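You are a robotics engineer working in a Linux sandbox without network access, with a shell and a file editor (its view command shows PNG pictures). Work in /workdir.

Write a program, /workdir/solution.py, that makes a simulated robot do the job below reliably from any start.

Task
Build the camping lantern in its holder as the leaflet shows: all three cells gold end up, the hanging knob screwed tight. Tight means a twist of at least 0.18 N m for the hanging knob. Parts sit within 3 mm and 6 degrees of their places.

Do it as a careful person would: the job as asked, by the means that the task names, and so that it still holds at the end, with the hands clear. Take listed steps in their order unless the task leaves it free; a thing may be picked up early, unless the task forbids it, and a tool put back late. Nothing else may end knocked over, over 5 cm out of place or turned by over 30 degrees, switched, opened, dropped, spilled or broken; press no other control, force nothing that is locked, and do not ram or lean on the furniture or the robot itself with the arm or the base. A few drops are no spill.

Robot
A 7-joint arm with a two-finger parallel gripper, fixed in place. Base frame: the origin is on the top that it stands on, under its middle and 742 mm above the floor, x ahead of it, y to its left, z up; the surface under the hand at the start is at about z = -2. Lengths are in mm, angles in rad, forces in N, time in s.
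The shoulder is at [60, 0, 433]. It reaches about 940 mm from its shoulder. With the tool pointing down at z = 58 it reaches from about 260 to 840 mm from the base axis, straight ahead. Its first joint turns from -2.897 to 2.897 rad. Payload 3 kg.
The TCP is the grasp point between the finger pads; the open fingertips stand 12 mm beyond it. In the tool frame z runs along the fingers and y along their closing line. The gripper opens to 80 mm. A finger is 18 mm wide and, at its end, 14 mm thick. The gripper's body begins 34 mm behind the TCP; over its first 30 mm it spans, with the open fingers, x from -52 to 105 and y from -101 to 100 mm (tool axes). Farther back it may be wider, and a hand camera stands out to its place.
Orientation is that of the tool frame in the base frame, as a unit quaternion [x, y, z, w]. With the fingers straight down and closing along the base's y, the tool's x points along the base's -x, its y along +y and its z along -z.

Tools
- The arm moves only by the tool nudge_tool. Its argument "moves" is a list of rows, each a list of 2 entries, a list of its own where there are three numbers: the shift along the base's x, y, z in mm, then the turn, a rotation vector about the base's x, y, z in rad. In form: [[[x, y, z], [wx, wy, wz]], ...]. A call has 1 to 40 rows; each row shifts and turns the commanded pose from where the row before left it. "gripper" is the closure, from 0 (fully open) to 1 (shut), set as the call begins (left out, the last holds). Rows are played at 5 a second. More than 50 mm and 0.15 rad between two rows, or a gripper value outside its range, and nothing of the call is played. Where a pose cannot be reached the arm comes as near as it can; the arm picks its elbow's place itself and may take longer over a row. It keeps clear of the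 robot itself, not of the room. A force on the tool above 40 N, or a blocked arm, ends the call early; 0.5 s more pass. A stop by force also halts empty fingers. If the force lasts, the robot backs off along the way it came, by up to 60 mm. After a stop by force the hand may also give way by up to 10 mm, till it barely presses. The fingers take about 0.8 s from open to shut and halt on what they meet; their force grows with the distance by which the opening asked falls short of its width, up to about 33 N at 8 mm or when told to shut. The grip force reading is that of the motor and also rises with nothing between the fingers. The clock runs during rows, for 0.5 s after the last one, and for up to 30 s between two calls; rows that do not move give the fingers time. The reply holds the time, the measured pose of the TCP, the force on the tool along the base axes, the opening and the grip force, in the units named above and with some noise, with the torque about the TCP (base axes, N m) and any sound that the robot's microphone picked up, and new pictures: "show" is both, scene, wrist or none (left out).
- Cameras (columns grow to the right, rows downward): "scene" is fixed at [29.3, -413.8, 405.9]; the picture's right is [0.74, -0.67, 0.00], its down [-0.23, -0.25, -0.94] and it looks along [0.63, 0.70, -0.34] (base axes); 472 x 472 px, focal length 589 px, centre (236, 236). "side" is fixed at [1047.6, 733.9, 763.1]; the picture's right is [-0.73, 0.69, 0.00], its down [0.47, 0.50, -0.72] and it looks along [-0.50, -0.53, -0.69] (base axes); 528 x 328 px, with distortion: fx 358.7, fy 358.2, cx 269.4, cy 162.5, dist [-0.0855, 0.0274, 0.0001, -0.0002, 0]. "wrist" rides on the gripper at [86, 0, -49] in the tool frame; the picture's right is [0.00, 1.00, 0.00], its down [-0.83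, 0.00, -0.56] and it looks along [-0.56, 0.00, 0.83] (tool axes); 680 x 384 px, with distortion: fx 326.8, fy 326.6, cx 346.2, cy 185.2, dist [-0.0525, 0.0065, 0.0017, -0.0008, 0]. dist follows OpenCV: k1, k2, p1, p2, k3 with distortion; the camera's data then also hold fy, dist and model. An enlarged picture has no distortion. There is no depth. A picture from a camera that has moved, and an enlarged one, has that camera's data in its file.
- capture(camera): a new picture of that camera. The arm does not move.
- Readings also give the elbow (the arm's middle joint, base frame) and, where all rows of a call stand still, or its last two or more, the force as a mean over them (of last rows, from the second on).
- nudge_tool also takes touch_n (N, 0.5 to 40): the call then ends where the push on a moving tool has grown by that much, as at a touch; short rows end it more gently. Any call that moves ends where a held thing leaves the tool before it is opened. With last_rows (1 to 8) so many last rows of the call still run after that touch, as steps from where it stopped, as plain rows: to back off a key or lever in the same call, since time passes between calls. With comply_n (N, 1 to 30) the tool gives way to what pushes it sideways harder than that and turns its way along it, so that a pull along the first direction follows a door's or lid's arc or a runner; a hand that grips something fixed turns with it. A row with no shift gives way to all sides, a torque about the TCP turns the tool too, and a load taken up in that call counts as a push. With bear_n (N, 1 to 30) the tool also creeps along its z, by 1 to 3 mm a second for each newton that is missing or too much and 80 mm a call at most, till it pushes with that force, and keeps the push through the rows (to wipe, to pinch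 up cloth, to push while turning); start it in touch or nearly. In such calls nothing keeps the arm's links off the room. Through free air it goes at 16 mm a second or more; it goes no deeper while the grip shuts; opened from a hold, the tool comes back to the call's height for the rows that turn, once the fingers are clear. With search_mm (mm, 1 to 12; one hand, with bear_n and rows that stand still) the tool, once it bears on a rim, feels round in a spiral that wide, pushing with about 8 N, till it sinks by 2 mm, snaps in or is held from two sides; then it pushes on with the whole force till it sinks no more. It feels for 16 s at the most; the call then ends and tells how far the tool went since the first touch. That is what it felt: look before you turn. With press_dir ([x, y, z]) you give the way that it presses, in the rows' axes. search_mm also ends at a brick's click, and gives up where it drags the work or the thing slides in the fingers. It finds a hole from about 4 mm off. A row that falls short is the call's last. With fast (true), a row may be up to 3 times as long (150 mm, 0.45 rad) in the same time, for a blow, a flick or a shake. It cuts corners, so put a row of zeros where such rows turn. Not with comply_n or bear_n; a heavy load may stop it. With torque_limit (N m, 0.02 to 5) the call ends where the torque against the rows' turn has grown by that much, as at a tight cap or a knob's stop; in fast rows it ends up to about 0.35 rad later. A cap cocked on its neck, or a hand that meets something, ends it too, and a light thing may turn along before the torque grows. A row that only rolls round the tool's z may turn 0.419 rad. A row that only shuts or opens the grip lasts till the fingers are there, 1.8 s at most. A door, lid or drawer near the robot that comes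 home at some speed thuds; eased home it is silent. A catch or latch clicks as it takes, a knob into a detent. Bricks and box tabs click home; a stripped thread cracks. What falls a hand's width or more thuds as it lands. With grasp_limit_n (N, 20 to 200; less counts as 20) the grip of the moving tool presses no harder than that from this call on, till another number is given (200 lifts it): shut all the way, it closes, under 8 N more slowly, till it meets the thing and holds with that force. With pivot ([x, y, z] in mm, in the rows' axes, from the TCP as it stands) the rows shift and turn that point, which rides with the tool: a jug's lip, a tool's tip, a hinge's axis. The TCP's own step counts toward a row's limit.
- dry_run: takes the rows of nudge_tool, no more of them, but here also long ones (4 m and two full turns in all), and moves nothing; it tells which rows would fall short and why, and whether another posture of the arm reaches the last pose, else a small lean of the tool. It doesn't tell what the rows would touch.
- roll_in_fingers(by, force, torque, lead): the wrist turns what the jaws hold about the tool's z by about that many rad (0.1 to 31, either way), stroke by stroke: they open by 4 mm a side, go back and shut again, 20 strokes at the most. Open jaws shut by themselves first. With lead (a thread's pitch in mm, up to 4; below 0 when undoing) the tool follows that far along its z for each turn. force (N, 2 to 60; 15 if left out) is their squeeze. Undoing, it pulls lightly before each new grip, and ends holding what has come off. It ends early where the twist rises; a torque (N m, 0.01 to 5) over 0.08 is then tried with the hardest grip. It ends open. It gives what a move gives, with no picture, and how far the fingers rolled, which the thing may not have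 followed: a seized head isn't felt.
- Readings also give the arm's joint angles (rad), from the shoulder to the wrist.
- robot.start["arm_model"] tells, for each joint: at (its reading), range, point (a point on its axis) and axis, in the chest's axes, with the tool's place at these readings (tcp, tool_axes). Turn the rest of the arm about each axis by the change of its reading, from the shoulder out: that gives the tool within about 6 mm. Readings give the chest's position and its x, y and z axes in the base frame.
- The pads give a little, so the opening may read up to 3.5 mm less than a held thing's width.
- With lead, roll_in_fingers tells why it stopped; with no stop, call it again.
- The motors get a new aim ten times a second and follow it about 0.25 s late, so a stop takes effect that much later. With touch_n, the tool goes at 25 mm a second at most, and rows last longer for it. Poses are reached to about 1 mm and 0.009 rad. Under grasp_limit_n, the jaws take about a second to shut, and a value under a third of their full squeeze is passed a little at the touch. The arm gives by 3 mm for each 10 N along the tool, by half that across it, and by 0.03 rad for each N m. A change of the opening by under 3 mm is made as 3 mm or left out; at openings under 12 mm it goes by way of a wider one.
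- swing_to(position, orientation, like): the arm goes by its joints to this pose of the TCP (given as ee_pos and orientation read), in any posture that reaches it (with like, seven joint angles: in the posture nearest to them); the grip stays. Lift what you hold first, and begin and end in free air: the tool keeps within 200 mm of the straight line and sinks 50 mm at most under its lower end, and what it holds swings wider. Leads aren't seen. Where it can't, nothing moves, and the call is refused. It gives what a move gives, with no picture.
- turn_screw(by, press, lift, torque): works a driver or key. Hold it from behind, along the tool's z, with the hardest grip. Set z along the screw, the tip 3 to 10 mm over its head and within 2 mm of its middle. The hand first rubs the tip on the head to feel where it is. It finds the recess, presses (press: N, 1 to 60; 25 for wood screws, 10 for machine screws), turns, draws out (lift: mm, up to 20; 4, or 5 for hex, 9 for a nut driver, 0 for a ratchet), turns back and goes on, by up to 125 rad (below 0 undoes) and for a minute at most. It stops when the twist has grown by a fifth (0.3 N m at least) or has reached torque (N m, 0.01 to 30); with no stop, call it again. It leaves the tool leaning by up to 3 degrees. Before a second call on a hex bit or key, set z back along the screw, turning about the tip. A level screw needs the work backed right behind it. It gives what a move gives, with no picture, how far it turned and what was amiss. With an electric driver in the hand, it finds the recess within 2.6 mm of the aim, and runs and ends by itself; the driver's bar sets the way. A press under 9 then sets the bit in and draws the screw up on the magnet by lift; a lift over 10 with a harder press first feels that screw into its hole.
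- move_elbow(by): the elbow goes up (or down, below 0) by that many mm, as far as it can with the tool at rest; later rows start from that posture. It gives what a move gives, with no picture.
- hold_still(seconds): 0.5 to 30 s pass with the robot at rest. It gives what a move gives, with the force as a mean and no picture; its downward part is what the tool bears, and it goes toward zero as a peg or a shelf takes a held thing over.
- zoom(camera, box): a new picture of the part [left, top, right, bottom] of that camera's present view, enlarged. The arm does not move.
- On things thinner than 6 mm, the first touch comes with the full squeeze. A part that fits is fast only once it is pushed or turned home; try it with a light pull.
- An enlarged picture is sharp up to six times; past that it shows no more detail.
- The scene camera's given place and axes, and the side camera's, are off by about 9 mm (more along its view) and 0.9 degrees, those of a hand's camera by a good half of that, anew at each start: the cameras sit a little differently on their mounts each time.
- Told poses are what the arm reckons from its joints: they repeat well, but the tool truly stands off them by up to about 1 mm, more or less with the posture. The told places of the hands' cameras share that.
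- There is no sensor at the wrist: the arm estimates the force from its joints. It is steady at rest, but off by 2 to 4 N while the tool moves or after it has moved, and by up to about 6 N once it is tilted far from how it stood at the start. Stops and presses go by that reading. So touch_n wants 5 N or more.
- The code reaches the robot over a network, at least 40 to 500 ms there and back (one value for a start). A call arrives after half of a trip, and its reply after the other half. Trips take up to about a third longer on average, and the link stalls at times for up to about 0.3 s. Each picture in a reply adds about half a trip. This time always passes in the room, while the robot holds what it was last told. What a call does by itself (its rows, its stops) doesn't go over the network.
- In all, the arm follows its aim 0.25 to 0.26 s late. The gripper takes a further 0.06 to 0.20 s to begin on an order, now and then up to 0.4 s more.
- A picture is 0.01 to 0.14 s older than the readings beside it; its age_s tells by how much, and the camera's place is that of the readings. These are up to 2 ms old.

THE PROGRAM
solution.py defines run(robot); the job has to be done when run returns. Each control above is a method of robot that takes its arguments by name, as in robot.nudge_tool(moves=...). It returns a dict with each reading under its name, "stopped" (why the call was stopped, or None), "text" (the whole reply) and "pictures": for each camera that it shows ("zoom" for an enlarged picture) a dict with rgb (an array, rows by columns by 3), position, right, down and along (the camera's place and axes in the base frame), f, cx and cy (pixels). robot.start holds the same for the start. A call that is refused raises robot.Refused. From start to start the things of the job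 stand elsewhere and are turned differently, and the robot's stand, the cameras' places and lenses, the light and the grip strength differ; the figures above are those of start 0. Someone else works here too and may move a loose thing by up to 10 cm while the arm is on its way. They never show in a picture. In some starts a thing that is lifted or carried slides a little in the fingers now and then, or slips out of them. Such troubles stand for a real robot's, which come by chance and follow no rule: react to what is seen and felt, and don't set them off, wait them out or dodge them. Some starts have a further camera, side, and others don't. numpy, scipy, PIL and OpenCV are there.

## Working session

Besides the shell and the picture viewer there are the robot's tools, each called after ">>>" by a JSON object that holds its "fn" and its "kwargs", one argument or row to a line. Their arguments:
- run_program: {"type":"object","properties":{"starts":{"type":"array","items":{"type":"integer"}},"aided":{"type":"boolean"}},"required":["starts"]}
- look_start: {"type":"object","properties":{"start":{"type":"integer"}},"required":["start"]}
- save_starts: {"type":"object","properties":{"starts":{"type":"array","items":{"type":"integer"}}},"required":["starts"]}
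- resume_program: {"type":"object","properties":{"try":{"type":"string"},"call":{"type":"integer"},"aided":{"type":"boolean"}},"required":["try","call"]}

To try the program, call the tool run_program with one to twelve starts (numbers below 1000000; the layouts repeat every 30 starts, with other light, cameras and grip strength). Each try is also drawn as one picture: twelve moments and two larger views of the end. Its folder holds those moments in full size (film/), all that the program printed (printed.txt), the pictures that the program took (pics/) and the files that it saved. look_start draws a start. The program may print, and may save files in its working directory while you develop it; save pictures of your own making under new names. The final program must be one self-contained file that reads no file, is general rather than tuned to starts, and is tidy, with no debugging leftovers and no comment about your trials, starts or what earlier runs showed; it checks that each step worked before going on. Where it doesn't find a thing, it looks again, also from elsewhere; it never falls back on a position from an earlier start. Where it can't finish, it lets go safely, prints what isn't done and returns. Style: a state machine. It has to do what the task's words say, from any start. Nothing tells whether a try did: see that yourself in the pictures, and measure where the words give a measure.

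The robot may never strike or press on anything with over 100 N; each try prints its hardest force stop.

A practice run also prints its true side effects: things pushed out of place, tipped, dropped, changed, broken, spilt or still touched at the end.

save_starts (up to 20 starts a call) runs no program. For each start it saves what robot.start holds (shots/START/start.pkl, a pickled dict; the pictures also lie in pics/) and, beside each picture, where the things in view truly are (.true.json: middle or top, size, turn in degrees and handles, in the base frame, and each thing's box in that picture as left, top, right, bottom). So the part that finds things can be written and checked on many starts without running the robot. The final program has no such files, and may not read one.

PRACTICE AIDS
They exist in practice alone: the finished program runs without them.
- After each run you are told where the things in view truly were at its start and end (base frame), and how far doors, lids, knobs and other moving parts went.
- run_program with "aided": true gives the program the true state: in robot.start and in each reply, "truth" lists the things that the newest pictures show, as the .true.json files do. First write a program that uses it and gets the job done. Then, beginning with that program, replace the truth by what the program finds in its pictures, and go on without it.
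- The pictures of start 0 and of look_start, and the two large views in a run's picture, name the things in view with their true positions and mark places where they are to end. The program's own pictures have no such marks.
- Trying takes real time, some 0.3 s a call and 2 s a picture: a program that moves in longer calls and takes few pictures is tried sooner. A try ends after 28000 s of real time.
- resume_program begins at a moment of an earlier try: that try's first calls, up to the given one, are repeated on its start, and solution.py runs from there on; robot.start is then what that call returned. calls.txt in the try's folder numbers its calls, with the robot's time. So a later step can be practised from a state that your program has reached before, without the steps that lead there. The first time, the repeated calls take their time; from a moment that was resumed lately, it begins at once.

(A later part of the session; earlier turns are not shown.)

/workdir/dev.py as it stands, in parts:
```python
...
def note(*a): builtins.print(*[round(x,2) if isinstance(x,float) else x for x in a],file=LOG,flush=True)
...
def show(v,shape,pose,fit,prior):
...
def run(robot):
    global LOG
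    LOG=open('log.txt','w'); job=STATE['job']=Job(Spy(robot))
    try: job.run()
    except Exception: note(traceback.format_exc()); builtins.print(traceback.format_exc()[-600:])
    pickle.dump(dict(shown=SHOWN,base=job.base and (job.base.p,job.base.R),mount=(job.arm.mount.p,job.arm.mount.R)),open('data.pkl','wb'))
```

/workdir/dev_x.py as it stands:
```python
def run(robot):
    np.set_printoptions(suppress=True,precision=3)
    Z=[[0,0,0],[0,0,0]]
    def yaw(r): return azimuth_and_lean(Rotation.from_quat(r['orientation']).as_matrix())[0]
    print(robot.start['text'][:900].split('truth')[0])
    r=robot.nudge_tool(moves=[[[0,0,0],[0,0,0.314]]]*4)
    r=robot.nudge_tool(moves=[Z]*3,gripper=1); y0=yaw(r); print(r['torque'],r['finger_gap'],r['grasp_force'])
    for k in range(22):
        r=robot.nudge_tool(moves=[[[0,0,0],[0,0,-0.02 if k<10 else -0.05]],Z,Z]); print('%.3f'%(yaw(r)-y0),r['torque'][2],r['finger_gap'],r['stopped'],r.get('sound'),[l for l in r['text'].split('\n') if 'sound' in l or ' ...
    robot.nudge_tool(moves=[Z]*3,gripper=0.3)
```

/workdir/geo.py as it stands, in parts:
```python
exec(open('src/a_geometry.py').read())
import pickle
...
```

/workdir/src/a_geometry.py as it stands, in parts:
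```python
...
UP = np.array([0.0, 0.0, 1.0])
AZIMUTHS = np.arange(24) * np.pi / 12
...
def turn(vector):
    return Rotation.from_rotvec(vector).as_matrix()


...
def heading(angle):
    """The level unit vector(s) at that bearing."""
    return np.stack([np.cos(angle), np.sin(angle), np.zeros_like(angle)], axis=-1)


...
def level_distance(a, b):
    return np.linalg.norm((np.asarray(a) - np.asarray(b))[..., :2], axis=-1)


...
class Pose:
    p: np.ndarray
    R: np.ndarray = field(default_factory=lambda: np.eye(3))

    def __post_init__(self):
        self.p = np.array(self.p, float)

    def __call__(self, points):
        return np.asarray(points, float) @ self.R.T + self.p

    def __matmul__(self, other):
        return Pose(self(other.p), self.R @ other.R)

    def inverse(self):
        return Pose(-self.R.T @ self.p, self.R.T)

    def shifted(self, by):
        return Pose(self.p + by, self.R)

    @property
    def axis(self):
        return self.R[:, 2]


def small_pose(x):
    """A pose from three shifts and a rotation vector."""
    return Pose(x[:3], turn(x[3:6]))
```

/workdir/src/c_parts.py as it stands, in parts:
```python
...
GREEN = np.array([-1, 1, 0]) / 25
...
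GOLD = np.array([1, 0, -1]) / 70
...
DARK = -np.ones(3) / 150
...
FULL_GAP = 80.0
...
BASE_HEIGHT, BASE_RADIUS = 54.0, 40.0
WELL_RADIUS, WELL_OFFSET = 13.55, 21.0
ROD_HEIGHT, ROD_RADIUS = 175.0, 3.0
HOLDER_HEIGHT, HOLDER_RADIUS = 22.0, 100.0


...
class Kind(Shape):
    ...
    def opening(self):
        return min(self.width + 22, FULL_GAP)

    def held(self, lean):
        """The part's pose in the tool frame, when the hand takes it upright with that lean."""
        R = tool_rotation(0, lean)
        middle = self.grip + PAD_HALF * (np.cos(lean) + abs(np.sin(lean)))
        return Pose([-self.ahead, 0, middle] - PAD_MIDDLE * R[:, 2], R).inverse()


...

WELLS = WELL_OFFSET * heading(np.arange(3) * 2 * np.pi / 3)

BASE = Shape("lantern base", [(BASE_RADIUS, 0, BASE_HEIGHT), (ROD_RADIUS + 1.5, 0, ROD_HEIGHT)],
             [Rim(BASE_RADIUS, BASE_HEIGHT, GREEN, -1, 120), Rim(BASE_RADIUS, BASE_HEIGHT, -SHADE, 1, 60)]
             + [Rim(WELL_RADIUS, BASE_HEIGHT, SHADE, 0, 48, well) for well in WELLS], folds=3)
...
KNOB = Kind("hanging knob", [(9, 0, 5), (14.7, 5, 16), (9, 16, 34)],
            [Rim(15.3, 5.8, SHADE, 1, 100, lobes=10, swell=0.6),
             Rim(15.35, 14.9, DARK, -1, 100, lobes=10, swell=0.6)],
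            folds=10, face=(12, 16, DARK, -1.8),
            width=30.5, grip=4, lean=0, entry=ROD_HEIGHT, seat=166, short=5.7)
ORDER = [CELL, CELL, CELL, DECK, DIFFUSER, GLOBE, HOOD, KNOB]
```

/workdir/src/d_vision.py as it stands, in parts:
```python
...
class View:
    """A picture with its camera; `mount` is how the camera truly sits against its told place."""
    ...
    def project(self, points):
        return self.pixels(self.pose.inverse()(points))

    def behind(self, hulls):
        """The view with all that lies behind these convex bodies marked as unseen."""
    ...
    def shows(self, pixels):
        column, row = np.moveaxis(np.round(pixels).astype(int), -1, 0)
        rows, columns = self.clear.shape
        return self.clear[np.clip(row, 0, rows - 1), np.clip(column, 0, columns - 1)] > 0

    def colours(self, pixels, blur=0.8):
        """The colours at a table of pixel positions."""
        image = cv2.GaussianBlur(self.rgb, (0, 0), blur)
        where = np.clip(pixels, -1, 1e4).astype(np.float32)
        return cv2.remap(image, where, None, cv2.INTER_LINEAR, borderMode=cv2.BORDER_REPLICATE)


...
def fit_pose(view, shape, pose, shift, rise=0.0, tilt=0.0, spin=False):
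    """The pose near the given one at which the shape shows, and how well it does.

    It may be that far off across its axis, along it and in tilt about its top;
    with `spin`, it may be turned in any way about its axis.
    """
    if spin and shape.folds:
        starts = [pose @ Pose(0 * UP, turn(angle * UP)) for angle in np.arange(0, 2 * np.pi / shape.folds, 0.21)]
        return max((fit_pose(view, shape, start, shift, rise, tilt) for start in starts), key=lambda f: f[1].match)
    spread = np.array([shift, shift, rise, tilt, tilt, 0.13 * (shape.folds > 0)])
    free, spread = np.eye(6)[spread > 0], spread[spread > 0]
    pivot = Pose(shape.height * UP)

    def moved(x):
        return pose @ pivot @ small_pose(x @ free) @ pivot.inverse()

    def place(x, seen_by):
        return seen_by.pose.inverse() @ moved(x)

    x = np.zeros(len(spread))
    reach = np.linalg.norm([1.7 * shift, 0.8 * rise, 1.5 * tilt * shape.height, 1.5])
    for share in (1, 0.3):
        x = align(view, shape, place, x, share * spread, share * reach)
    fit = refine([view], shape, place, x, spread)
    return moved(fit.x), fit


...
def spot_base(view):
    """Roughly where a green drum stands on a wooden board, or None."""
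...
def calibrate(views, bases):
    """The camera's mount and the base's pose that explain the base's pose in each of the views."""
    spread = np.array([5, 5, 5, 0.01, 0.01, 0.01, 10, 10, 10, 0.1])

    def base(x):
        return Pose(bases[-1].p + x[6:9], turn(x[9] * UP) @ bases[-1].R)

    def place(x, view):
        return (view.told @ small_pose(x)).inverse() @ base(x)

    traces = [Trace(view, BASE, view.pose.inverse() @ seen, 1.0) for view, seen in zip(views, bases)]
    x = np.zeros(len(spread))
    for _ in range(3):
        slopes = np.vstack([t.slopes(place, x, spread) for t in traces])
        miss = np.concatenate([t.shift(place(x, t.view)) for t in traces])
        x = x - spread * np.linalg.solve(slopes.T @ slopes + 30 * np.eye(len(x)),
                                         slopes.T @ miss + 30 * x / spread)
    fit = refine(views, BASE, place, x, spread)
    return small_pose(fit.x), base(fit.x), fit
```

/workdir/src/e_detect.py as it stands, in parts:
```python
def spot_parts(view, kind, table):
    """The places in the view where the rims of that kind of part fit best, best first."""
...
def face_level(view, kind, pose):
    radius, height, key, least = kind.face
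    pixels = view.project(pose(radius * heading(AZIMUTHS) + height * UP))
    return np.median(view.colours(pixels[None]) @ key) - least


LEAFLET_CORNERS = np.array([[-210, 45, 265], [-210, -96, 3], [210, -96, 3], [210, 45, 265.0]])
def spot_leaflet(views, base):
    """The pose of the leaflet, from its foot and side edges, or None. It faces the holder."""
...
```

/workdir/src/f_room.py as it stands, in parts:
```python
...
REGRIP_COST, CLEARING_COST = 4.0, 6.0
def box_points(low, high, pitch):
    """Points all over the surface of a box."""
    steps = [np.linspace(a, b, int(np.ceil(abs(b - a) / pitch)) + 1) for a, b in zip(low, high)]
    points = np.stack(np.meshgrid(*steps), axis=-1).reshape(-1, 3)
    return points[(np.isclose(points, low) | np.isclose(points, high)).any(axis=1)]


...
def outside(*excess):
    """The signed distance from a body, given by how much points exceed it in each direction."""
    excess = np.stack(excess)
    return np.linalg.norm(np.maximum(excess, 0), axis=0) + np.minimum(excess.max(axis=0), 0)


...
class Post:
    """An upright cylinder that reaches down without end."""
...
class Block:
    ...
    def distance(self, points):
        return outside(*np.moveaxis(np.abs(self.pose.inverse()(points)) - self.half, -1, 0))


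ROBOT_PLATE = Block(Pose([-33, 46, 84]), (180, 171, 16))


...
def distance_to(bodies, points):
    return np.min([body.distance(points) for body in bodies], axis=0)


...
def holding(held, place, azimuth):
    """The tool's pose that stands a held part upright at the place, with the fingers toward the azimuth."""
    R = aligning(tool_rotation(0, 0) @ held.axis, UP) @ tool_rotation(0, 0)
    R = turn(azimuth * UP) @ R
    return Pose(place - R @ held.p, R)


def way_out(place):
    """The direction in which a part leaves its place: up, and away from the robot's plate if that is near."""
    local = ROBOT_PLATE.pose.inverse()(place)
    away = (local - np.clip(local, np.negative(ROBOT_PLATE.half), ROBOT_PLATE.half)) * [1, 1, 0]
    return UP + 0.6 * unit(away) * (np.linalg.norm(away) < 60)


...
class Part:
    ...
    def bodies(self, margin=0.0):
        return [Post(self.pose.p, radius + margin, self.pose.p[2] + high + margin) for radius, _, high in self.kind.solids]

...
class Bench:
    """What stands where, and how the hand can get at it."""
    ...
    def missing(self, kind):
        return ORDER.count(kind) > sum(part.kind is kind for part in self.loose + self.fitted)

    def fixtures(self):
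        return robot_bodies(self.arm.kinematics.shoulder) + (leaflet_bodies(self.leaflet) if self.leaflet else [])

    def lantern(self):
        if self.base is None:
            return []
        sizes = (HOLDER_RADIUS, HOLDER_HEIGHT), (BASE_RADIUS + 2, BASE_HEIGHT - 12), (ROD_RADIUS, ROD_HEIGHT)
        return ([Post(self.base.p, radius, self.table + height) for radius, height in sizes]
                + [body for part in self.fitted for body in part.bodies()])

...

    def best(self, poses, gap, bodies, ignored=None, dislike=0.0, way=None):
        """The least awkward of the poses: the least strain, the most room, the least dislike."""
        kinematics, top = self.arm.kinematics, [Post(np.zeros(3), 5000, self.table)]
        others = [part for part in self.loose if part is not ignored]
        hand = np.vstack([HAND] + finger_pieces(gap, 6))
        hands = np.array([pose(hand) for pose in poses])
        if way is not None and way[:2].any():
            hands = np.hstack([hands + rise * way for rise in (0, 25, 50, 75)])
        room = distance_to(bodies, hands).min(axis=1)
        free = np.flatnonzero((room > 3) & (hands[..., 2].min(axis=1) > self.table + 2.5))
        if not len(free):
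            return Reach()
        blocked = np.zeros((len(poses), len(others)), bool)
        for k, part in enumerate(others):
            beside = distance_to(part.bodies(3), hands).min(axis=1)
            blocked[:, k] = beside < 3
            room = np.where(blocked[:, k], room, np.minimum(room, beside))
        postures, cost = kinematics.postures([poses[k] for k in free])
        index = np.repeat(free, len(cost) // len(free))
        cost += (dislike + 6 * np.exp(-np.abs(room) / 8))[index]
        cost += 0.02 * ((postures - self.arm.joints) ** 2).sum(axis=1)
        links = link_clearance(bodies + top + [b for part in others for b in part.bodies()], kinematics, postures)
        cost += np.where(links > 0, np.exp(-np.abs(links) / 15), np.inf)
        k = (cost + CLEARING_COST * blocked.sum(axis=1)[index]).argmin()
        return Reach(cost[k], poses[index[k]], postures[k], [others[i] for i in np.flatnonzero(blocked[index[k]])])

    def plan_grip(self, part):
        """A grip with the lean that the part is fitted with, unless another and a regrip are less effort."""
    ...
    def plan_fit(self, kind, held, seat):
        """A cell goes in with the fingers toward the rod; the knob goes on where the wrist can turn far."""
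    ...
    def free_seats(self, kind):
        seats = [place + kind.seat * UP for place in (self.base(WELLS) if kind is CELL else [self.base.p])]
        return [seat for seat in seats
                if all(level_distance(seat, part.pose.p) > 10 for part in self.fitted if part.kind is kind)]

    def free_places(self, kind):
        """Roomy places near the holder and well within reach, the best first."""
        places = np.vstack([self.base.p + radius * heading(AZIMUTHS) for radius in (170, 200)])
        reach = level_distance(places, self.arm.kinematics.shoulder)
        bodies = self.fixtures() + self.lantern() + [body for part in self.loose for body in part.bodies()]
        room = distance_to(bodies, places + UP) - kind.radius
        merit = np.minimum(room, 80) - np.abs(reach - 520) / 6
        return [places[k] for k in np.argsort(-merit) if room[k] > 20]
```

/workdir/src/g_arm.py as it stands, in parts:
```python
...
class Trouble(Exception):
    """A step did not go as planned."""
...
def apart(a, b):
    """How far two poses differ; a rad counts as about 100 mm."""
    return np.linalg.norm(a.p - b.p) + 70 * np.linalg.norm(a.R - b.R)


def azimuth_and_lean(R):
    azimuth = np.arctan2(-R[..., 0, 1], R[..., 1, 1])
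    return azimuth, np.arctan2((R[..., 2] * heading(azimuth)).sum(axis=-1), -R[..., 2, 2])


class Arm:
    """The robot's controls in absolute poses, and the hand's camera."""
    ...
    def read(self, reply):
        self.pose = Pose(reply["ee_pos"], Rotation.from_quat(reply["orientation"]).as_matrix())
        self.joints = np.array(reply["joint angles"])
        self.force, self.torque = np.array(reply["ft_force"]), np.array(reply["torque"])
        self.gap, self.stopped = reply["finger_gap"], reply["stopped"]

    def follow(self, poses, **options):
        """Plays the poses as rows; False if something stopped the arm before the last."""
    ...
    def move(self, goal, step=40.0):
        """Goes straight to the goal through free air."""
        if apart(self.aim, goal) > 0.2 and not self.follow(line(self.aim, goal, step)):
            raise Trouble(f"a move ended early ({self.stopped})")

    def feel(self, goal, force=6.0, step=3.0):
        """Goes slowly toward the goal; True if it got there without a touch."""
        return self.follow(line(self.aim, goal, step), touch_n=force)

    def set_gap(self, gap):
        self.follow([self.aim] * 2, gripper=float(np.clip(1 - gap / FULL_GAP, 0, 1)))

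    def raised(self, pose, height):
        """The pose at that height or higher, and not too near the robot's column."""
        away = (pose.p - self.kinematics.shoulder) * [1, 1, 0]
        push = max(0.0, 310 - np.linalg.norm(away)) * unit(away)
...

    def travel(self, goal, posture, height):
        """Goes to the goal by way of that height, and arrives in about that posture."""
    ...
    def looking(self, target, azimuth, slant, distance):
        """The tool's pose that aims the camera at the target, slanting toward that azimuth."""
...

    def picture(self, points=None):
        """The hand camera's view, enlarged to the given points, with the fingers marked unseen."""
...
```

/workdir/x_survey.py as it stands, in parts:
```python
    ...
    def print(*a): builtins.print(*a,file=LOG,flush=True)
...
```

View /workdir/pics/t.png

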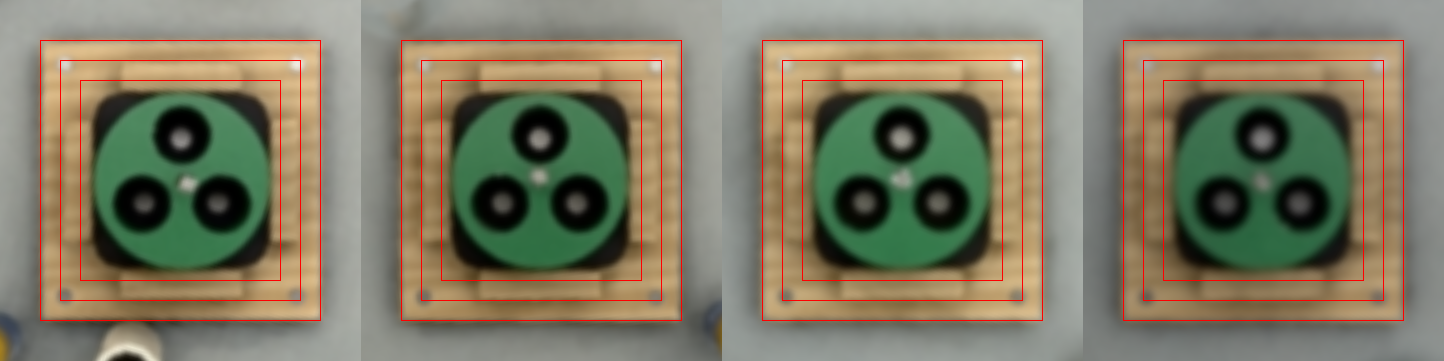

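```bash
cd /workdir && python3 - <<'E'
s=open('src/c_parts.py').read()
s=s.replace("HOLDER_HEIGHT, HOLDER_RADIUS = 22.0, 100.0\n","HOLDER = [(70, 70, 13), (57, 57, 24)]       # half widths and height of its board and of its fences\n")
s=s.replace("WELLS = WELL_OFFSET * heading(np.arange(3) * 2 * np.pi / 3)","WELLS = WELL_OFFSET * heading(AZIMUTHS[2::8])")
open('src/c_parts.py','w').write(s)
s=open('src/a_geometry.py').read()
s=s.replace('''    @property
    def axis''','''    def spun(self, angle):
        return Pose(self.p, self.R @ turn(angle * UP))

    @property
    def axis''')
open('src/a_geometry.py','w').write(s)
s=open('src/d_vision.py').read()
s=s.replace("[pose @ Pose(0 * UP, turn(angle * UP)) for","[pose.spun(angle) for")
s=s.replace('''    return small_pose(fit.x), base(fit.x), fit
''','''    return small_pose(fit.x), base(fit.x), fit


def square_with_holder(view, base):
    """Of the base's three poses that look alike, the one whose corners lie on the holder's wood."""
    corners = 82 * heading(AZIMUTHS[3::6]) + HOLDER[0][2] * UP
    return max((base.spun(angle) for angle in AZIMUTHS[::8]),
               key=lambda pose: (view.colours(view.project(pose(corners))[None]) @ GOLD).sum())
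''')
open('src/d_vision.py','w').write(s)
s=open('src/f_room.py').read()
s=s.replace('''        return outside(*np.moveaxis(np.abs(self.pose.inverse()(points)) - self.half, -1, 0))
''','''        return outside(*np.moveaxis(np.abs(self.pose.inverse()(points)) - self.half, -1, 0))

    def corners(self):
        return self.pose(box_points(np.negative(self.half), self.half, 999))
''')
a=s.index("        sizes = (HOLDER_RADIUS"); b=s.index("    def best(")
s=s[:a]+'''        sizes = (BASE_RADIUS + 2, BASE_HEIGHT - 12), (ROD_RADIUS, ROD_HEIGHT)
        return ([Block(self.base, half) for half in HOLDER] + [b for part in self.fitted for b in part.bodies()]
                + [Post(self.base.p, radius, self.table + height) for radius, height in sizes])

    def obstacles(self):
        return self.fixtures() + self.lantern() + [body for part in self.loose for body in part.bodies()]

    def hulls(self, before=None, eye=None):
        """What the known things fill; or only those that may hide a part from the eye."""
        things, hulls = self.loose + self.fitted + [Part(BASE, self.base)], [ROBOT_PLATE.corners()]
        if before is None:
            hulls += [Block(self.base, np.add(HOLDER[0], 2)).corners()]
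            hulls += [self.leaflet(LEAFLET_CORNERS)] if self.leaflet else []
        else:
            near = level_distance(before.pose.p, eye) - 10
            things = [thing for thing in things if level_distance(thing.pose.p, eye) < near]
            hulls *= bool(ROBOT_PLATE.distance(np.linspace(before.pose.p, eye, 100)).min() < before.kind.radius)
        return hulls + [hull for thing in things for hull in thing.hulls()]

    def is_vacant(self, places, kind):
        """Which of the places a part of that kind could stand at."""
        return distance_to(self.obstacles(), places + UP) > 0.6 * kind.radius

'''+s[b:]
s=s.replace('''        bodies = self.fixtures() + self.lantern() + [body for part in self.loose for body in part.bodies()]
        room = distance_to(bodies, places + UP) - kind.radius''','''        room = distance_to(self.obstacles(), places + UP) - kind.radius''')
open('src/f_room.py','w').write(s)
s=open('src/c_parts.py').read()
s=s.replace("face=(12, 16, DARK, -1.8)","face=(12, 16, -GREEN, -0.6)")
open('src/c_parts.py','w').write(s)
E
cat > src/h_scout.py <<'E'
# ---------------------------------------------------------------- looking for things

CRUISE = 320.0      # height of the TCP over the table between places

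# Views of the base that tell the camera's mount: azimuth, slant, distance, and how far aside it aims.
CALIBRATION_VIEWS = [(-np.pi / 2, 0.3, 300, 110), (0, 0.65, 380, 0), (0, 0.2, 270, 0),
                     (np.pi / 2, 0.3, 300, -110), (np.pi, 0.55, 360, 0)]
# Where a survey looks, outward and to the left of the holder; the first three always.
SURVEY_AIMS = [(0, 0), (270, 0), (-250, 0), (120, 200), (-140, 200), (-140, -200), (120, -200), (400, 0)]


class Scout:
    """Finds things with the cameras and keeps the bench up to date."""

    def __init__(self, arm, bench):
        self.arm, self.bench = arm, bench

    def look_at(self, target, distance, azimuths=AZIMUTHS[::3], slants=(0, 0.2, 0.4, 0.6)):
        """Aims the hand's camera at the target, if it can; the first slant is the best."""
        arm, bench = self.arm, self.bench
        poses = [arm.looking(target, azimuth, slant, distance) for slant in slants for azimuth in azimuths]
        dislike = 4 * np.repeat(np.subtract(slants, slants[0]), len(azimuths)) ** 2
        reach = bench.best(poses, FULL_GAP, bench.obstacles(), dislike=dislike)
        if reach.free:
            arm.travel(reach.pose, reach.posture, bench.table + CRUISE)
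        return reach.free

    def fit_base(self, place):
        """The base's rough pose and the view that shows it, if it stands near the place."""
        if self.look_at(place, 430):
            place = spot_base(self.arm.picture())
            if place is not None:
                view = self.arm.picture(place + BASE_HEIGHT * UP + 80 * heading(AZIMUTHS))
                base, fit = fit_pose(view, BASE, Pose(place), 16, 20, spin=True)
                show(view, BASE, base, fit, Pose(place))
                if fit.match > 0.6:
                    return base, view
        return None

    def calibrate(self, base, view):
        """Measures the base and the camera's mount from views all round."""
        arm, views, bases = self.arm, [view], [base]
        top, outward = base.p + BASE_HEIGHT * UP, self.bench.outward(base.p)
        for azimuth, slant, distance, aside in CALIBRATION_VIEWS:
            target = top + aside * heading(outward + azimuth + np.pi / 2)
            if self.look_at(target, distance, outward + azimuth + np.array([0, -0.2, 0.2]), [slant]):
                view = arm.picture(top + 62 * heading(AZIMUTHS))
                seen, fit = fit_pose(view, BASE, base, 16, 16)
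                note('  calview', fit.match)
                if fit.match > 0.5:
                    views, bases = views + [view], bases + [seen]
        mount, base, fit = calibrate(views, bases)
        note('CAL', fit.x[:3], fit.x[3:6] * 1000, base.p, fit.match)
        if len(views) < 4 or fit.match < 0.7:
            raise Trouble("the views of the base do not agree")
        arm.mount, views[0].pose = mount, views[0].told @ mount
        self.bench.base = square_with_holder(views[0], base)

    def close_up(self, part, margin=12):
        view = self.arm.picture(np.vstack(part.hulls(margin)))
        return view.behind(self.bench.hulls(part, view.pose.p))

    def confirm(self, part, view=None):
        """Whether the part stands about where it is thought to; if so, its pose is made exact."""
        zoomed = view is None
        view = self.close_up(part) if view is None else view.behind(self.bench.hulls(part, view.pose.p))
        pose, fit = fit_pose(view, part.kind, part.pose, 5, spin=True)
        if zoomed: show(view, part.kind, pose, fit, part.pose)
        if fit.match < 0.6 or fit.seen < 0.5 or face_level(view, part.kind, pose) < 0:
            return False
        part.pose = pose
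        return True

    def scan(self, view):
        """Checks the loose parts in the present view, and looks in it for the missing ones."""
        bench = self.bench
        for part in list(bench.loose):
            outline = view.project(np.vstack(part.hulls()))
            visible = view.behind(bench.hulls(part, view.pose.p)).shows(outline).mean() > 0.9
            if visible and not self.confirm(part, view) and not self.confirm(part):
                note('GONE', part.kind.name, part.pose.p)
                bench.loose.remove(part)
        for kind in filter(bench.missing, dict.fromkeys(ORDER)):
            places = spot_parts(view.behind(bench.hulls()), kind, bench.table)
            for place in places[bench.is_vacant(places, kind)][:8]:
                part = Part(kind, Pose(place))
                if bench.missing(kind) and self.confirm(part, view) and self.confirm(part):
                    note('FOUND', kind.name, part.pose.p)
                    bench.loose.append(part)

    def survey_views(self, aims):
        """Wide views of the table, each taken when it is asked for."""
        outward = self.bench.outward(self.bench.base.p)
        for aim in aims:
            target = Pose(self.bench.base.p, turn(outward * UP))([*aim, 0])
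            if self.look_at(target, 490, outward + AZIMUTHS[::12], (0, 0.15, -0.15, 0.3, -0.3, 0.5, -0.5)):
                yield self.arm.picture()

    def held_pose(self, kind, held):
        """A held part's pose in the tool frame, as the camera sees it now."""
        view = self.arm.picture(np.vstack(Part(kind, self.arm.pose @ held).hulls(12)))
        expected = self.arm.pose @ held
        pose, fit = fit_pose(view, kind, expected, 1.5)
        slid, slid_fit = fit_pose(view, kind, expected, 5, 8, 0.15, spin=True)
        note('  hold steady %.2f slid %.2f' % (fit.match, slid_fit.match))
        if slid_fit.match > fit.match + 0.12:
            pose, fit = slid, slid_fit
        show(view, kind, pose, fit, expected)
        if fit.match < 0.4:
            raise Trouble(f"the {kind.name} does not show in the fingers as it should")
        return self.arm.pose.inverse() @ pose


E
cat > src/i_job.py <<'E'
# ---------------------------------------------------------------- the job

TIGHT = 0.33            # N m on the knob; the task asks for 0.18 at least
THREAD_LEAD = 1.0
MOST_TROUBLES, MOST_STEPS = 14, 300


class Job:
    """The state machine. Each state is a method that does one step and returns the next state."""

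    def __init__(self, robot):
        self.robot, self.arm = robot, Arm(robot)
        self.bench = Bench(self.arm)
        self.scout = Scout(self.arm, self.bench)
        self.part = None        # the part in work
        self.held = None        # its pose in the tool frame, while the hand has it
        self.reach = None       # the plan for its grip or its fitting
        self.seat = None        # where it is to go
        self.troubles = 0

    def run(self):
        state = self.find_holder
        for _ in range(MOST_STEPS):
            note('STATE', state.__name__)
            try:
                state = state()
            except (Trouble, self.robot.Refused) as trouble:
                print(f"{state.__name__}: {trouble}")
                note('TROUBLE', trouble)
                self.troubles += 1
                state = self.recover if self.troubles <= MOST_TROUBLES else None
            if state is None:
                break
        self.finish()

    @property
    def due(self):
        """The kind of part that is to go on next."""
        return ORDER[len(self.bench.fitted)]

    def go(self, pose, posture):
        self.arm.travel(pose, posture, self.bench.table + CRUISE)

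    def rise(self):
        self.arm.move(self.arm.raised(self.arm.aim, self.bench.table + CRUISE))

    def has_part(self):
        return self.held is not None and abs(self.arm.gap - self.part.kind.width) < 4

    def check_hold(self):
        if not self.has_part():
            raise Trouble(f"the {self.part.kind.name} has left the fingers")
        self.held = self.scout.held_pose(self.part.kind, self.held)

    def height_over(self, place):
        return (self.arm.pose @ self.held).p[2] - place[2]

    def over(self, place, height):
        """The tool's pose that has the held part upright at that height over the place."""
        return holding(self.held, place + height * UP, azimuth_and_lean(self.reach.pose.R)[0])

    # ---- states

    def find_holder(self):
        pictures = self.robot.start["pictures"]
        places = [spot_base(View(pictures[camera])) for camera in ("scene", "side", "wrist") if camera in pictures]
        for place in [place for place in places if place is not None] + list(550 * heading(np.arange(2, -2, -0.7))):
            found = self.scout.fit_base(place)
            if found:
                self.scout.calibrate(*found)
                return self.find_leaflet
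        raise Trouble("the lantern base is nowhere to be seen")

    def find_leaflet(self):
        self.bench.leaflet = spot_leaflet(list(self.scout.survey_views(SURVEY_AIMS[2::-1])), self.bench.base.p)
        return self.survey

    def survey(self):
        self.arm.set_gap(FULL_GAP)
        for view in self.scout.survey_views(SURVEY_AIMS):
            self.scout.scan(view)
            if not any(map(self.bench.missing, ORDER)):
                break
        if not any(part.kind is self.due for part in self.bench.loose):
            print(f"no {self.due.name} is to be seen")
            return None
        return self.choose

    def choose(self):
        """Chooses the part to take: the one that is due, unless another stands in the way of that."""
        bench, kind = self.bench, self.due
        grips = {part: bench.plan_grip(part) for part in bench.loose if part.kind is kind}
        if not grips:
            return self.survey
        fits = [(bench.plan_fit(kind, kind.held(kind.lean), seat), seat) for seat in bench.free_seats(kind)]
        fit, self.seat = max(fits, key=lambda planned: planned[0].cost)
        part = min(grips, key=lambda part: grips[part].effort - CLEARING_COST * (part in fit.blockers))
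        note('CHOOSE', kind.name, [(round(g.cost, 1), len(g.blockers)) for g in grips.values()], [(round(g.cost, 1), len(g.blockers)) for g, _ in fits])
        if fit.cost == np.inf:
            print(f"the hand cannot get at the place of the {kind.name}")
            return None
        self.part = next((other for other in grips[part].blockers + fit.blockers if other is not part), part)
        return self.inspect

    def inspect(self):
        """Looks whether the part and its neighbours still stand as they did, and plans the grip."""
        before = list(self.bench.loose)
        self.arm.set_gap(FULL_GAP)
        if self.scout.look_at(self.part.pose.p, 410):
            self.scout.scan(self.arm.picture())
        if len(self.bench.loose) < len(before):
            return self.survey
        if self.bench.loose != before or self.part not in before:
            return self.choose
        self.reach = self.bench.plan_grip(self.part)
        if self.reach.blockers:
            self.part = self.reach.blockers[0]
            self.reach = self.bench.plan_grip(self.part)
        if not self.reach.free:
            raise Trouble(f"the hand cannot get at the {self.part.kind.name}")
        return self.grip

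    def grip(self):
        arm, part, kind = self.arm, self.part, self.part.kind
        way, planned = way_out(part.pose.p), part.pose.p
        note('GRIP', kind.name, planned, np.array(azimuth_and_lean(self.reach.pose.R)), self.reach.cost, self.reach.posture)
        arm.set_gap(kind.opening)
        self.go(self.reach.pose.shifted(100 * way), self.reach.posture)
        if not arm.feel(self.reach.pose.shifted((kind.height - kind.grip + 22) * way), 10, 5):
            raise Trouble(f"the hand met something over the {kind.name}")
        if not self.scout.confirm(part):
            self.bench.loose.remove(part)
            return self.inspect
        goal = self.reach.pose.shifted(part.pose.p - planned)
        if not (arm.feel(goal.shifted((kind.height - kind.grip + 8) * way), 8, 5) and arm.feel(goal, 8, 4)):
            raise Trouble(f"the hand met something beside the {kind.name}")
        arm.set_gap(0)
        self.held = arm.pose.inverse() @ part.pose
        self.bench.loose.remove(part)
        self.check_hold()
        arm.move(goal.shifted(100 * way), 20)
        lean = azimuth_and_lean(goal.R)[1]
        return self.carry if kind is self.due and abs(lean - kind.lean) < 0.05 else self.set_down

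    def set_down(self):
        """Stands the held part at a free place, out of the way and easy to take again."""
        arm, bench, kind = self.arm, self.bench, self.part.kind
        for place in bench.free_places(kind)[:6]:
            poses = [holding(self.held, place, azimuth) for azimuth in AZIMUTHS]
            self.reach = bench.best(poses, kind.opening, bench.obstacles())
            if self.reach.free:
                break
        else:
            raise Trouble(f"there is no free place for the {kind.name}")
        note('SETDOWN', kind.name, place, self.reach.cost)
        self.go(self.over(place, 100), self.reach.posture)
        self.check_hold()
        if not arm.feel(self.over(place, 8), 8, 5) or arm.feel(self.over(place, -8), 6, 2):
            raise Trouble(f"the {kind.name} did not come to stand on the table")
        bench.loose.append(Part(kind, Pose([*(arm.pose @ self.held).p[:2], bench.table])))
        self.held = None
        arm.set_gap(kind.opening)
        self.rise()
        return self.choose

    def carry(self):
        kind = self.part.kind
        self.reach = self.bench.plan_fit(kind, self.held, self.seat)
        note('FIT', kind.name, self.reach.cost, len(self.reach.blockers), self.reach.posture)
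        if not self.reach.free:
            return self.set_down
        planned = self.held
        self.go(self.over(self.seat, ROD_HEIGHT + 25 - kind.seat), self.reach.posture)
        self.check_hold()
        return self.carry if apart(planned, self.held) > 2.5 else self.insert

    def insert(self):
        """Lowers the part by touch; where it catches on the way, the hand feels round for the opening."""
        arm, kind, seat = self.arm, self.part.kind, self.seat
        mouth = kind.entry - kind.seat
        arm.move(self.over(seat, ROD_HEIGHT + 16 - kind.seat), 5)
        if kind.entry < ROD_HEIGHT:
            if not arm.feel(self.over(seat, mouth + 14), 8, 5):
                raise Trouble(f"the {kind.name} met something on its way down")
            self.check_hold()
        note('  err', (arm.pose @ self.held).p - seat)
        arm.feel(self.over(seat, mouth + 5), 7, 3)
        note('  err', (arm.pose @ self.held).p - seat)
        for _ in range(3):
            arm.feel(self.over(seat, kind.short - 6), 6, 2.5)
            note('  DOWN', kind.name, (arm.pose @ self.held).p - seat)
            if self.height_over(seat) > kind.short + 1.8:
                arm.follow([arm.aim] * 3, bear_n=8, search_mm=3, press_dir=[0, 0, -1])
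                note('  SEARCH', kind.name, (arm.pose @ self.held).p - seat)
            if not self.has_part():
                break
            if self.height_over(seat) < kind.short + 1.8:
                return self.screw if kind is KNOB else self.release
            arm.move(arm.aim.shifted(6 * UP), 3)
            self.check_hold()
        raise Trouble(f"the {kind.name} did not go home")

    def screw(self):
        rolled = 0.0
        while rolled < 70:
            reply = self.robot.roll_in_fingers(by=25, force=20, torque=TIGHT, lead=THREAD_LEAD)
            self.arm.read(reply)
            self.arm.aim = self.arm.pose
            rolled += max(abs(reply["fingers rolled"]), 5)
            if reply["stopped"]:
                return self.release
        raise Trouble("the knob did not come tight")

    def release(self):
        """Lets go, and looks whether the part sits where it should."""
        arm, kind = self.arm, self.part.kind
        self.held = None
        arm.set_gap(max(kind.width + 8, arm.gap))
        arm.move(arm.aim.shifted(55 * UP), 15)
        part = Part(kind, Pose(self.seat))
        view = self.scout.close_up(part)
        pose, fit = fit_pose(view, kind, part.pose, 0.6, 8, spin=True)
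        show(view, kind, pose, fit, part.pose)
        self.bench.fitted.append(part)
        self.rise()
        return None if kind is KNOB else self.choose

    def recover(self):
        """Gets the hand clear after trouble."""
        if self.has_part():
            self.rise()
            return self.set_down
        if self.held is not None:
            self.held = None
            self.arm.set_gap(self.part.kind.width + 8)
        self.rise()
        return self.survey if self.bench.base else self.find_holder

    def finish(self):
        """Leaves the hand empty and clear, and tells what is not done."""
        for step in ([self.rise, self.set_down] if self.has_part() else []) + [self.recover]:
            try:
                step()
            except (Trouble, self.robot.Refused) as trouble:
                print(f"{step.__name__}: {trouble}")
        left = [kind.name for kind in ORDER[len(self.bench.fitted):]]
        print("Not done: " + ", ".join(left) if left else "The lantern is built.")


def run(robot):
    Job(robot).run()
E
sed -i 's/base=job.base and (job.base.p,job.base.R)/base=job.bench.base and (job.bench.base.p,job.bench.base.R)/' dev.py
echo 'MOST_TROUBLES=2' > dev_x.py; ./build.sh dev.py dev_x.py
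```

```text
(no output)
```

>>> {"fn": "run_program", "kwargs": {
  "starts": [9,1,2,3],
  "aided": true
}}

```text
start 9: the program ran to its end; ended at 205 s after 134 calls; force stops 0; side effects: none; picture: runs/012_start9/film.png
truly, at the start (base frame, mm): large cell middle [80.0, 612.0, 21.0], turned 117.0 degrees; large cell middle [134.0, 807.0, 21.0], turned -54.0 degrees; large cell middle [124.0, 655.0, 21.0], turned 108.0 degrees; lamp deck middle [193.0, 727.0, 41.0], turned 12.0 degrees; diffuser tube middle [326.0, 446.0, 29.0], turned -133.0 degrees; lantern globe middle [115.0, 351.0, 31.0], turned -163.0 degrees; lantern hood middle [243.0, 321.0, 6.0], turned 74.0 degrees; hanging knob middle [49.0, 555.0, 13.0], turned 163.0 degrees; lantern base middle [192.0, 536.0, 89.0], turned -85.0 degrees; lantern leaflet middle [514.0, 531.0, 128.0], turned -85.0 degrees
truly, at the end (base frame, mm): large cell middle [80.0, 612.0, 21.0], turned 117.0 degrees; large cell middle [17.0, 437.0, 21.0], turned -143.0 degrees; large cell middle [124.0, 655.0, 21.0], turned 108.0 degrees; lamp deck middle [193.0, 727.0, 41.0], turned 12.0 degrees; diffuser tube middle [326.0, 446.0, 29.0], turned -133.0 degrees; lantern globe middle [115.0, 351.0, 31.0], turned -163.0 degrees; lantern hood middle [243.0, 321.0, 6.0], turned 74.0 degrees; hanging knob middle [49.0, 555.0, 13.0], turned 163.0 degrees; lantern base middle [192.0, 536.0, 89.0], turned -85.0 degrees
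carry: a move ended early (None)
carry: a move ended early (None)
carry: a move ended early (None)
Not done: cell, cell, cell, lamp deck, diffuser tube, globe, hood, hanging knob

start 1: the program ran to its end; ended at 410 s after 272 calls; force stops 0; side effects: none; picture: runs/012_start1/film.png
truly, at the start (base frame, mm): large cell middle [632.0, 253.0, 21.0], turned -58.0 degrees; large cell middle [622.0, 53.0, 21.0], turned -33.0 degrees; large cell middle [675.0, 43.0, 21.0], turned -165.0 degrees; lamp deck middle [820.0, 171.0, 41.0], turned 81.0 degrees; diffuser tube middle [552.0, 48.0, 30.0], turned -33.0 degrees; lantern globe middle [495.0, 266.0, 31.0], turned -128.0 degrees; lantern hood middle [230.0, 268.0, 6.0], turned -18.0 degrees; hanging knob middle [382.0, 235.0, 13.0], turned -47.0 degrees; lantern base middle [529.0, 135.0, 90.0], turned 179.0 degrees; lantern leaflet middle [467.0, -156.0, 129.0], turned 169.0 degrees
truly, at the end (base frame, mm): large cell middle [510.0, 125.0, 41.0], turned -145.0 degrees; large cell middle [547.0, 124.0, 41.0], turned -47.0 degrees; large cell middle [530.0, 157.0, 41.0], turned -80.0 degrees; lamp deck middle [529.0, 136.0, 95.0], turned 82.0 degrees; diffuser tube middle [552.0, 48.0, 30.0], turned -33.0 degrees; lantern globe middle [495.0, 266.0, 31.0], turned -128.0 degrees; lantern hood middle [230.0, 268.0, 6.0], turned -18.0 degrees; hanging knob middle [382.0, 235.0, 13.0], turned -47.0 degrees
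no diffuser tube is to be seen
Not done: diffuser tube, globe, hood, hanging knob

start 2: the program ran to its end; ended at 694 s after 310 calls; force stops 0; side effects: none; picture: runs/012_start2/film.png
truly, at the start (base frame, mm): large cell middle [196.0, 682.0, 21.0], turned 105.0 degrees; large cell middle [339.0, 747.0, 21.0], turned 67.0 degrees; large cell middle [248.0, 652.0, 21.0], turned -103.0 degrees; lamp deck middle [161.0, 835.0, 41.0], turned 91.0 degrees; diffuser tube middle [127.0, 698.0, 29.0], turned 27.0 degrees; lantern globe middle [245.0, 457.0, 31.0], turned 172.0 degrees; lantern hood middle [73.0, 366.0, 6.0], turned -154.0 degrees; hanging knob middle [-32.0, 509.0, 13.0], turned -145.0 degrees; lantern base middle [116.0, 537.0, 89.0], turned -130.0 degrees; lantern leaflet middle [420.0, 406.0, 128.0], turned -128.0 degrees
truly, at the end (base frame, mm): large cell middle [135.0, 544.0, 41.0], turned 161.0 degrees; large cell middle [100.0, 550.0, 41.0], turned -109.0 degrees; large cell middle [113.0, 516.0, 41.0], turned -134.0 degrees; lamp deck middle [116.0, 536.0, 95.0], turned -26.0 degrees; diffuser tube middle [116.0, 536.0, 105.0], turned 27.0 degrees; lantern globe middle [115.0, 536.0, 107.0], turned -171.0 degrees; lantern hood middle [116.0, 537.0, 152.0], turned -151.0 degrees; hanging knob middle [116.0, 537.0, 179.0], turned -18.0 degrees; lantern base middle [116.0, 537.0, 89.0], turned -129.0 degrees; lantern leaflet middle [420.0, 406.0, 128.0], turned -128.0 degrees
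The lantern is built.

start 3: the program ran to its end; ended at 684 s after 438 calls; force stops 0; side effects: none; picture: runs/012_start3/film.png
truly, at the start (base frame, mm): large cell middle [213.0, 532.0, 25.0], turned -5.0 degrees; large cell middle [123.0, 324.0, 25.0], turned 30.0 degrees; large cell middle [28.0, 431.0, 25.0], turned -59.0 degrees; lamp deck middle [-150.0, 330.0, 45.0], turned 175.0 degrees; diffuser tube middle [243.0, 641.0, 33.0], turned -21.0 degrees; lantern globe middle [3.0, 333.0, 35.0], turned 148.0 degrees; lantern hood middle [-17.0, 705.0, 10.0], turned -160.0 degrees; hanging knob middle [218.0, 796.0, 17.0], turned -14.0 degrees; lantern base middle [74.0, 545.0, 93.0], turned 88.0 degrees; lantern leaflet middle [-198.0, 631.0, 132.0], turned 87.0 degrees
truly, at the end (base frame, mm): large cell middle [213.0, 532.0, 25.0], turned -5.0 degrees; large cell middle [216.0, 465.0, 13.0], turned -28.0 degrees; large cell middle [28.0, 431.0, 25.0], turned -59.0 degrees; lamp deck middle [-150.0, 330.0, 45.0], turned 175.0 degrees; diffuser tube middle [243.0, 641.0, 33.0], turned -21.0 degrees; lantern globe middle [3.0, 333.0, 35.0], turned 148.0 degrees; lantern hood middle [-17.0, 705.0, 10.0], turned -160.0 degrees; hanging knob middle [218.0, 796.0, 17.0], turned -14.0 degrees; lantern base middle [74.0, 545.0, 93.0], turned 88.0 degrees
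grip: a move ended early (stopped in row 5: the held thing left the tool; the commanded pose is now the measured one)
carry: a move ended early (None)
grip: a move ended early (stopped in row 5: the held thing left the tool; the commanded pose is now the measured one)
Not done: cell, cell, cell, lamp deck, diffuser tube, globe, hood, hanging knob
```

```bash
cd /workdir; grep -m1 -A9 '^FIT' runs/012_start9/log.txt | cut -c1-330; echo; grep -E 'TROUBLE|GRIP|FIT|FOUND cell|GONE|SETDOWN|CHOOSE' runs/012_start3/log.txt | uniq -c | head -40 | cut -c1-170;  grep -m1 -B9 -A3 'TROUBLE' runs/012_start3/log.txt | cut -c1-300
```

```text
FIT cell 4.64 0 [ 1.57  0.74 -0.14  2.1  -1.79  0.49 -3.58]
   #64 nudge 5  t78 [132.  805.1 315.5] F [-0.3  0.  -1.2] g 25.1 
   #65 swing 0  t80 [138.9 751.  316. ] F [ 1.1  0.5 -1.6] g 25.1 
   #66 swing 0  t82 [145.9 696.2 315.7] F [ 0.   0.5 -1.8] g 25.1 
   #67 swing 0  t84 [154.  640.7 315.2] F [ 0.   1.  -1.1] g 25.1 
   #68 swing 0  t86 [161.9 586.2 315.8] F [ 1.7  1.4 -0.7] g 25.1 
   #69 swing_to REFUSED it found no way there; nothing moved
   #70 nudge 15  t89 [166.1 550.8 315.2] F [ 1.   0.8 -1.5] g 25.1 out of reach, approached as far as the arm can: row 10 (row 10: joint 7 at its end (1 is at the shoulder); short by 2.0 mm and 0.052 rad)
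TROUBLE a move ended early (None)
STATE recover

      1 FOUND cell [121.42 324.01  -0.93]
      1 FOUND cell [ 26.52 430.68  -0.93]
      1 FOUND cell [212.62 531.93  -0.93]
      1 CHOOSE cell [(0.3, 0), (2.3, 0), (0.7, 0)] [(2.7, 0), (2.6, 0), (4.0, 0)]
      1 GRIP cell [122.19 324.34  -0.93] [-2.62  0.7 ] 0.32 [ 1.1   0.65  0.1   2.41  0.54  0.74 -2.99]
      1 FOUND cell [122.33 324.32  -0.93]
      1 CHOOSE cell [(2.4, 0), (0.6, 0), (0.3, 0)] [(2.6, 0), (2.6, 0), (3.9, 0)]
      1 GRIP cell [122.09 324.56  -0.93] [-2.62  0.7 ] 0.32 [ 1.1   0.65  0.1   2.41  0.54  0.74 -2.99]
      1 FOUND cell [122.24 324.2   -0.93]
      1 CHOOSE cell [(2.4, 0), (0.6, 0), (0.3, 0)] [(2.6, 0), (2.6, 0), (3.9, 0)]
      1 GRIP cell [122.04 324.68  -0.93] [-2.62  0.7 ] 0.32 [ 1.1   0.65  0.1   2.41  0.54  0.74 -2.99]
      1 FOUND cell [122.45 324.36  -0.93]
      1 CHOOSE cell [(2.4, 0), (0.6, 0), (0.3, 0)] [(2.6, 0), (2.6, 0), (3.9, 0)]
      1 GRIP cell [122.16 324.29  -0.93] [-2.62  0.7 ] 0.32 [ 1.1   0.65  0.1   2.41  0.54  0.74 -2.99]
      1 FOUND cell [122.31 324.23  -0.93]
      1 CHOOSE cell [(2.4, 0), (0.6, 0), (0.3, 0)] [(2.6, 0), (2.6, 0), (3.9, 0)]
      1 GRIP cell [122.22 324.27  -0.93] [-2.62  0.7 ] 0.32 [ 1.1   0.65  0.1   2.41  0.54  0.74 -2.99]
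      1 FOUND cell [122.42 324.49  -0.93]
      1 CHOOSE cell [(2.4, 0), (0.6, 0), (0.3, 0)] [(2.6, 0), (2.6, 0), (3.9, 0)]
      1 GRIP cell [122.12 324.5   -0.93] [-2.62  0.7 ] 0.32 [ 1.1   0.65  0.1   2.41  0.54  0.74 -2.99]
      1 FOUND cell [122.29 324.29  -0.93]
      1 CHOOSE cell [(2.4, 0), (0.6, 0), (0.3, 0)] [(2.6, 0), (2.6, 0), (3.9, 0)]
      1 GRIP cell [121.99 324.27  -0.93] [-2.62  0.7 ] 0.32 [ 1.1   0.65  0.1   2.41  0.54  0.74 -2.99]
      1 FOUND cell [122.39 324.22  -0.93]
      1 CHOOSE cell [(2.4, 0), (0.6, 0), (0.3, 0)] [(2.6, 0), (2.6, 0), (3.9, 0)]
      1 GRIP cell [122.11 324.42  -0.93] [-2.62  0.7 ] 0.32 [ 1.1   0.65  0.1   2.41  0.54  0.74 -2.99]
      1 FOUND cell [122.41 324.34  -0.93]
      1 CHOOSE cell [(2.4, 0), (0.6, 0), (0.3, 0)] [(2.6, 0), (2.6, 0), (3.9, 0)]
      1 GRIP cell [121.98 323.81  -0.93] [-2.62  0.7 ] 0.32 [ 1.1   0.65  0.1   2.41  0.54  0.73 -2.99]
      1 FOUND cell [122.4  324.1   -0.93]
      1 CHOOSE cell [(2.4, 0), (0.6, 0), (0.3, 0)] [(2.6, 0), (2.6, 0), (3.9, 0)]
      1 GRIP cell [122.19 324.32  -0.93] [-2.62  0.7 ] 0.32 [ 1.1   0.65  0.1   2.41  0.54  0.74 -2.99]
      1 FOUND cell [122.38 324.16  -0.93]
      1 CHOOSE cell [(2.4, 0), (0.6, 0), (0.3, 0)] [(2.6, 0), (2.6, 0), (3.9, 0)]
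      1 GRIP cell [122.35 324.57  -0.93] [-2.62  0.7 ] 0.32 [ 1.1   0.65  0.1   2.41  0.54  0.74 -2.99]
      1 FOUND cell [122.27 324.38  -0.93]
      1 CHOOSE cell [(2.4, 0), (0.6, 0), (0.3, 0)] [(2.6, 0), (2.6, 0), (3.9, 0)]
      1 GRIP cell [122.24 324.37  -0.93] [-2.62  0.7 ] 0.32 [ 1.1   0.65  0.1   2.41  0.54  0.74 -2.99]
      1 FOUND cell [122.49 324.41  -0.93]
      1 CHOOSE cell [(2.4, 0), (0.6, 0), (0.3, 0)] [(2.6, 0), (2.6, 0), (3.9, 0)]
   #364 nudge 5  t564 [125.7 327.  145.5] F [ 2.3 -4.   0.2] g 48.0 
   #365 nudge 13 {'touch_n': 10} t568 [125.9 326.4  84.5] F [ 0.1 -4.2  0.2] g 48.0 
  see 366 cell [122.06 324.01  -0.93] d(fwd,left,up) [0.2  0.35 0.  ] tilt [0. 0.] m0.97 w0.94 s1.00
   #367 nudge 3 {'touch_n': 8} t569 [125.6 326.2  70.4] F [ 0.1 -3.6  2.8] g 48.0 
   #368 nudge 7 {'touch_n': 8} t571 [125.2 326.5  46.2] F [ 0.7 -4.5  2.4] g 48.0 
   #369 nudge 2 {'gripper': 1.0} t572 [125.2 326.5  46.1] F [ 0.5 -4.3  2.4] g 25.1 
  hold steady 0.60 slid 0.74
  see 370 cell [120.8  323.35  -0.64] d(fwd,left,up) [ 1.19 -0.34  0.12] tilt [-4.29 -0.41] m0.74 w0.00 s0.71
   #371 nudge 5  t574 [125.3 326.  146.3] F [ 0.5 -3.7 -2.3] g 0.0 stopped in row 5: the held thing left the tool
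TROUBLE a move ended early (stopped in row 5: the held thing left the tool; the commanded pose is now the measured one)
STATE recover
   #372 nudge 2 {'gripper': 0.58125} t576 [125.4 326.1 146.1] F [ 0.8 -3.3 -1.8] g 34.1 
   #373 nudge 5  t577 [125.1 325.  320.4] F [ 0.4 -4.3 -0.9] g 34.1 
```

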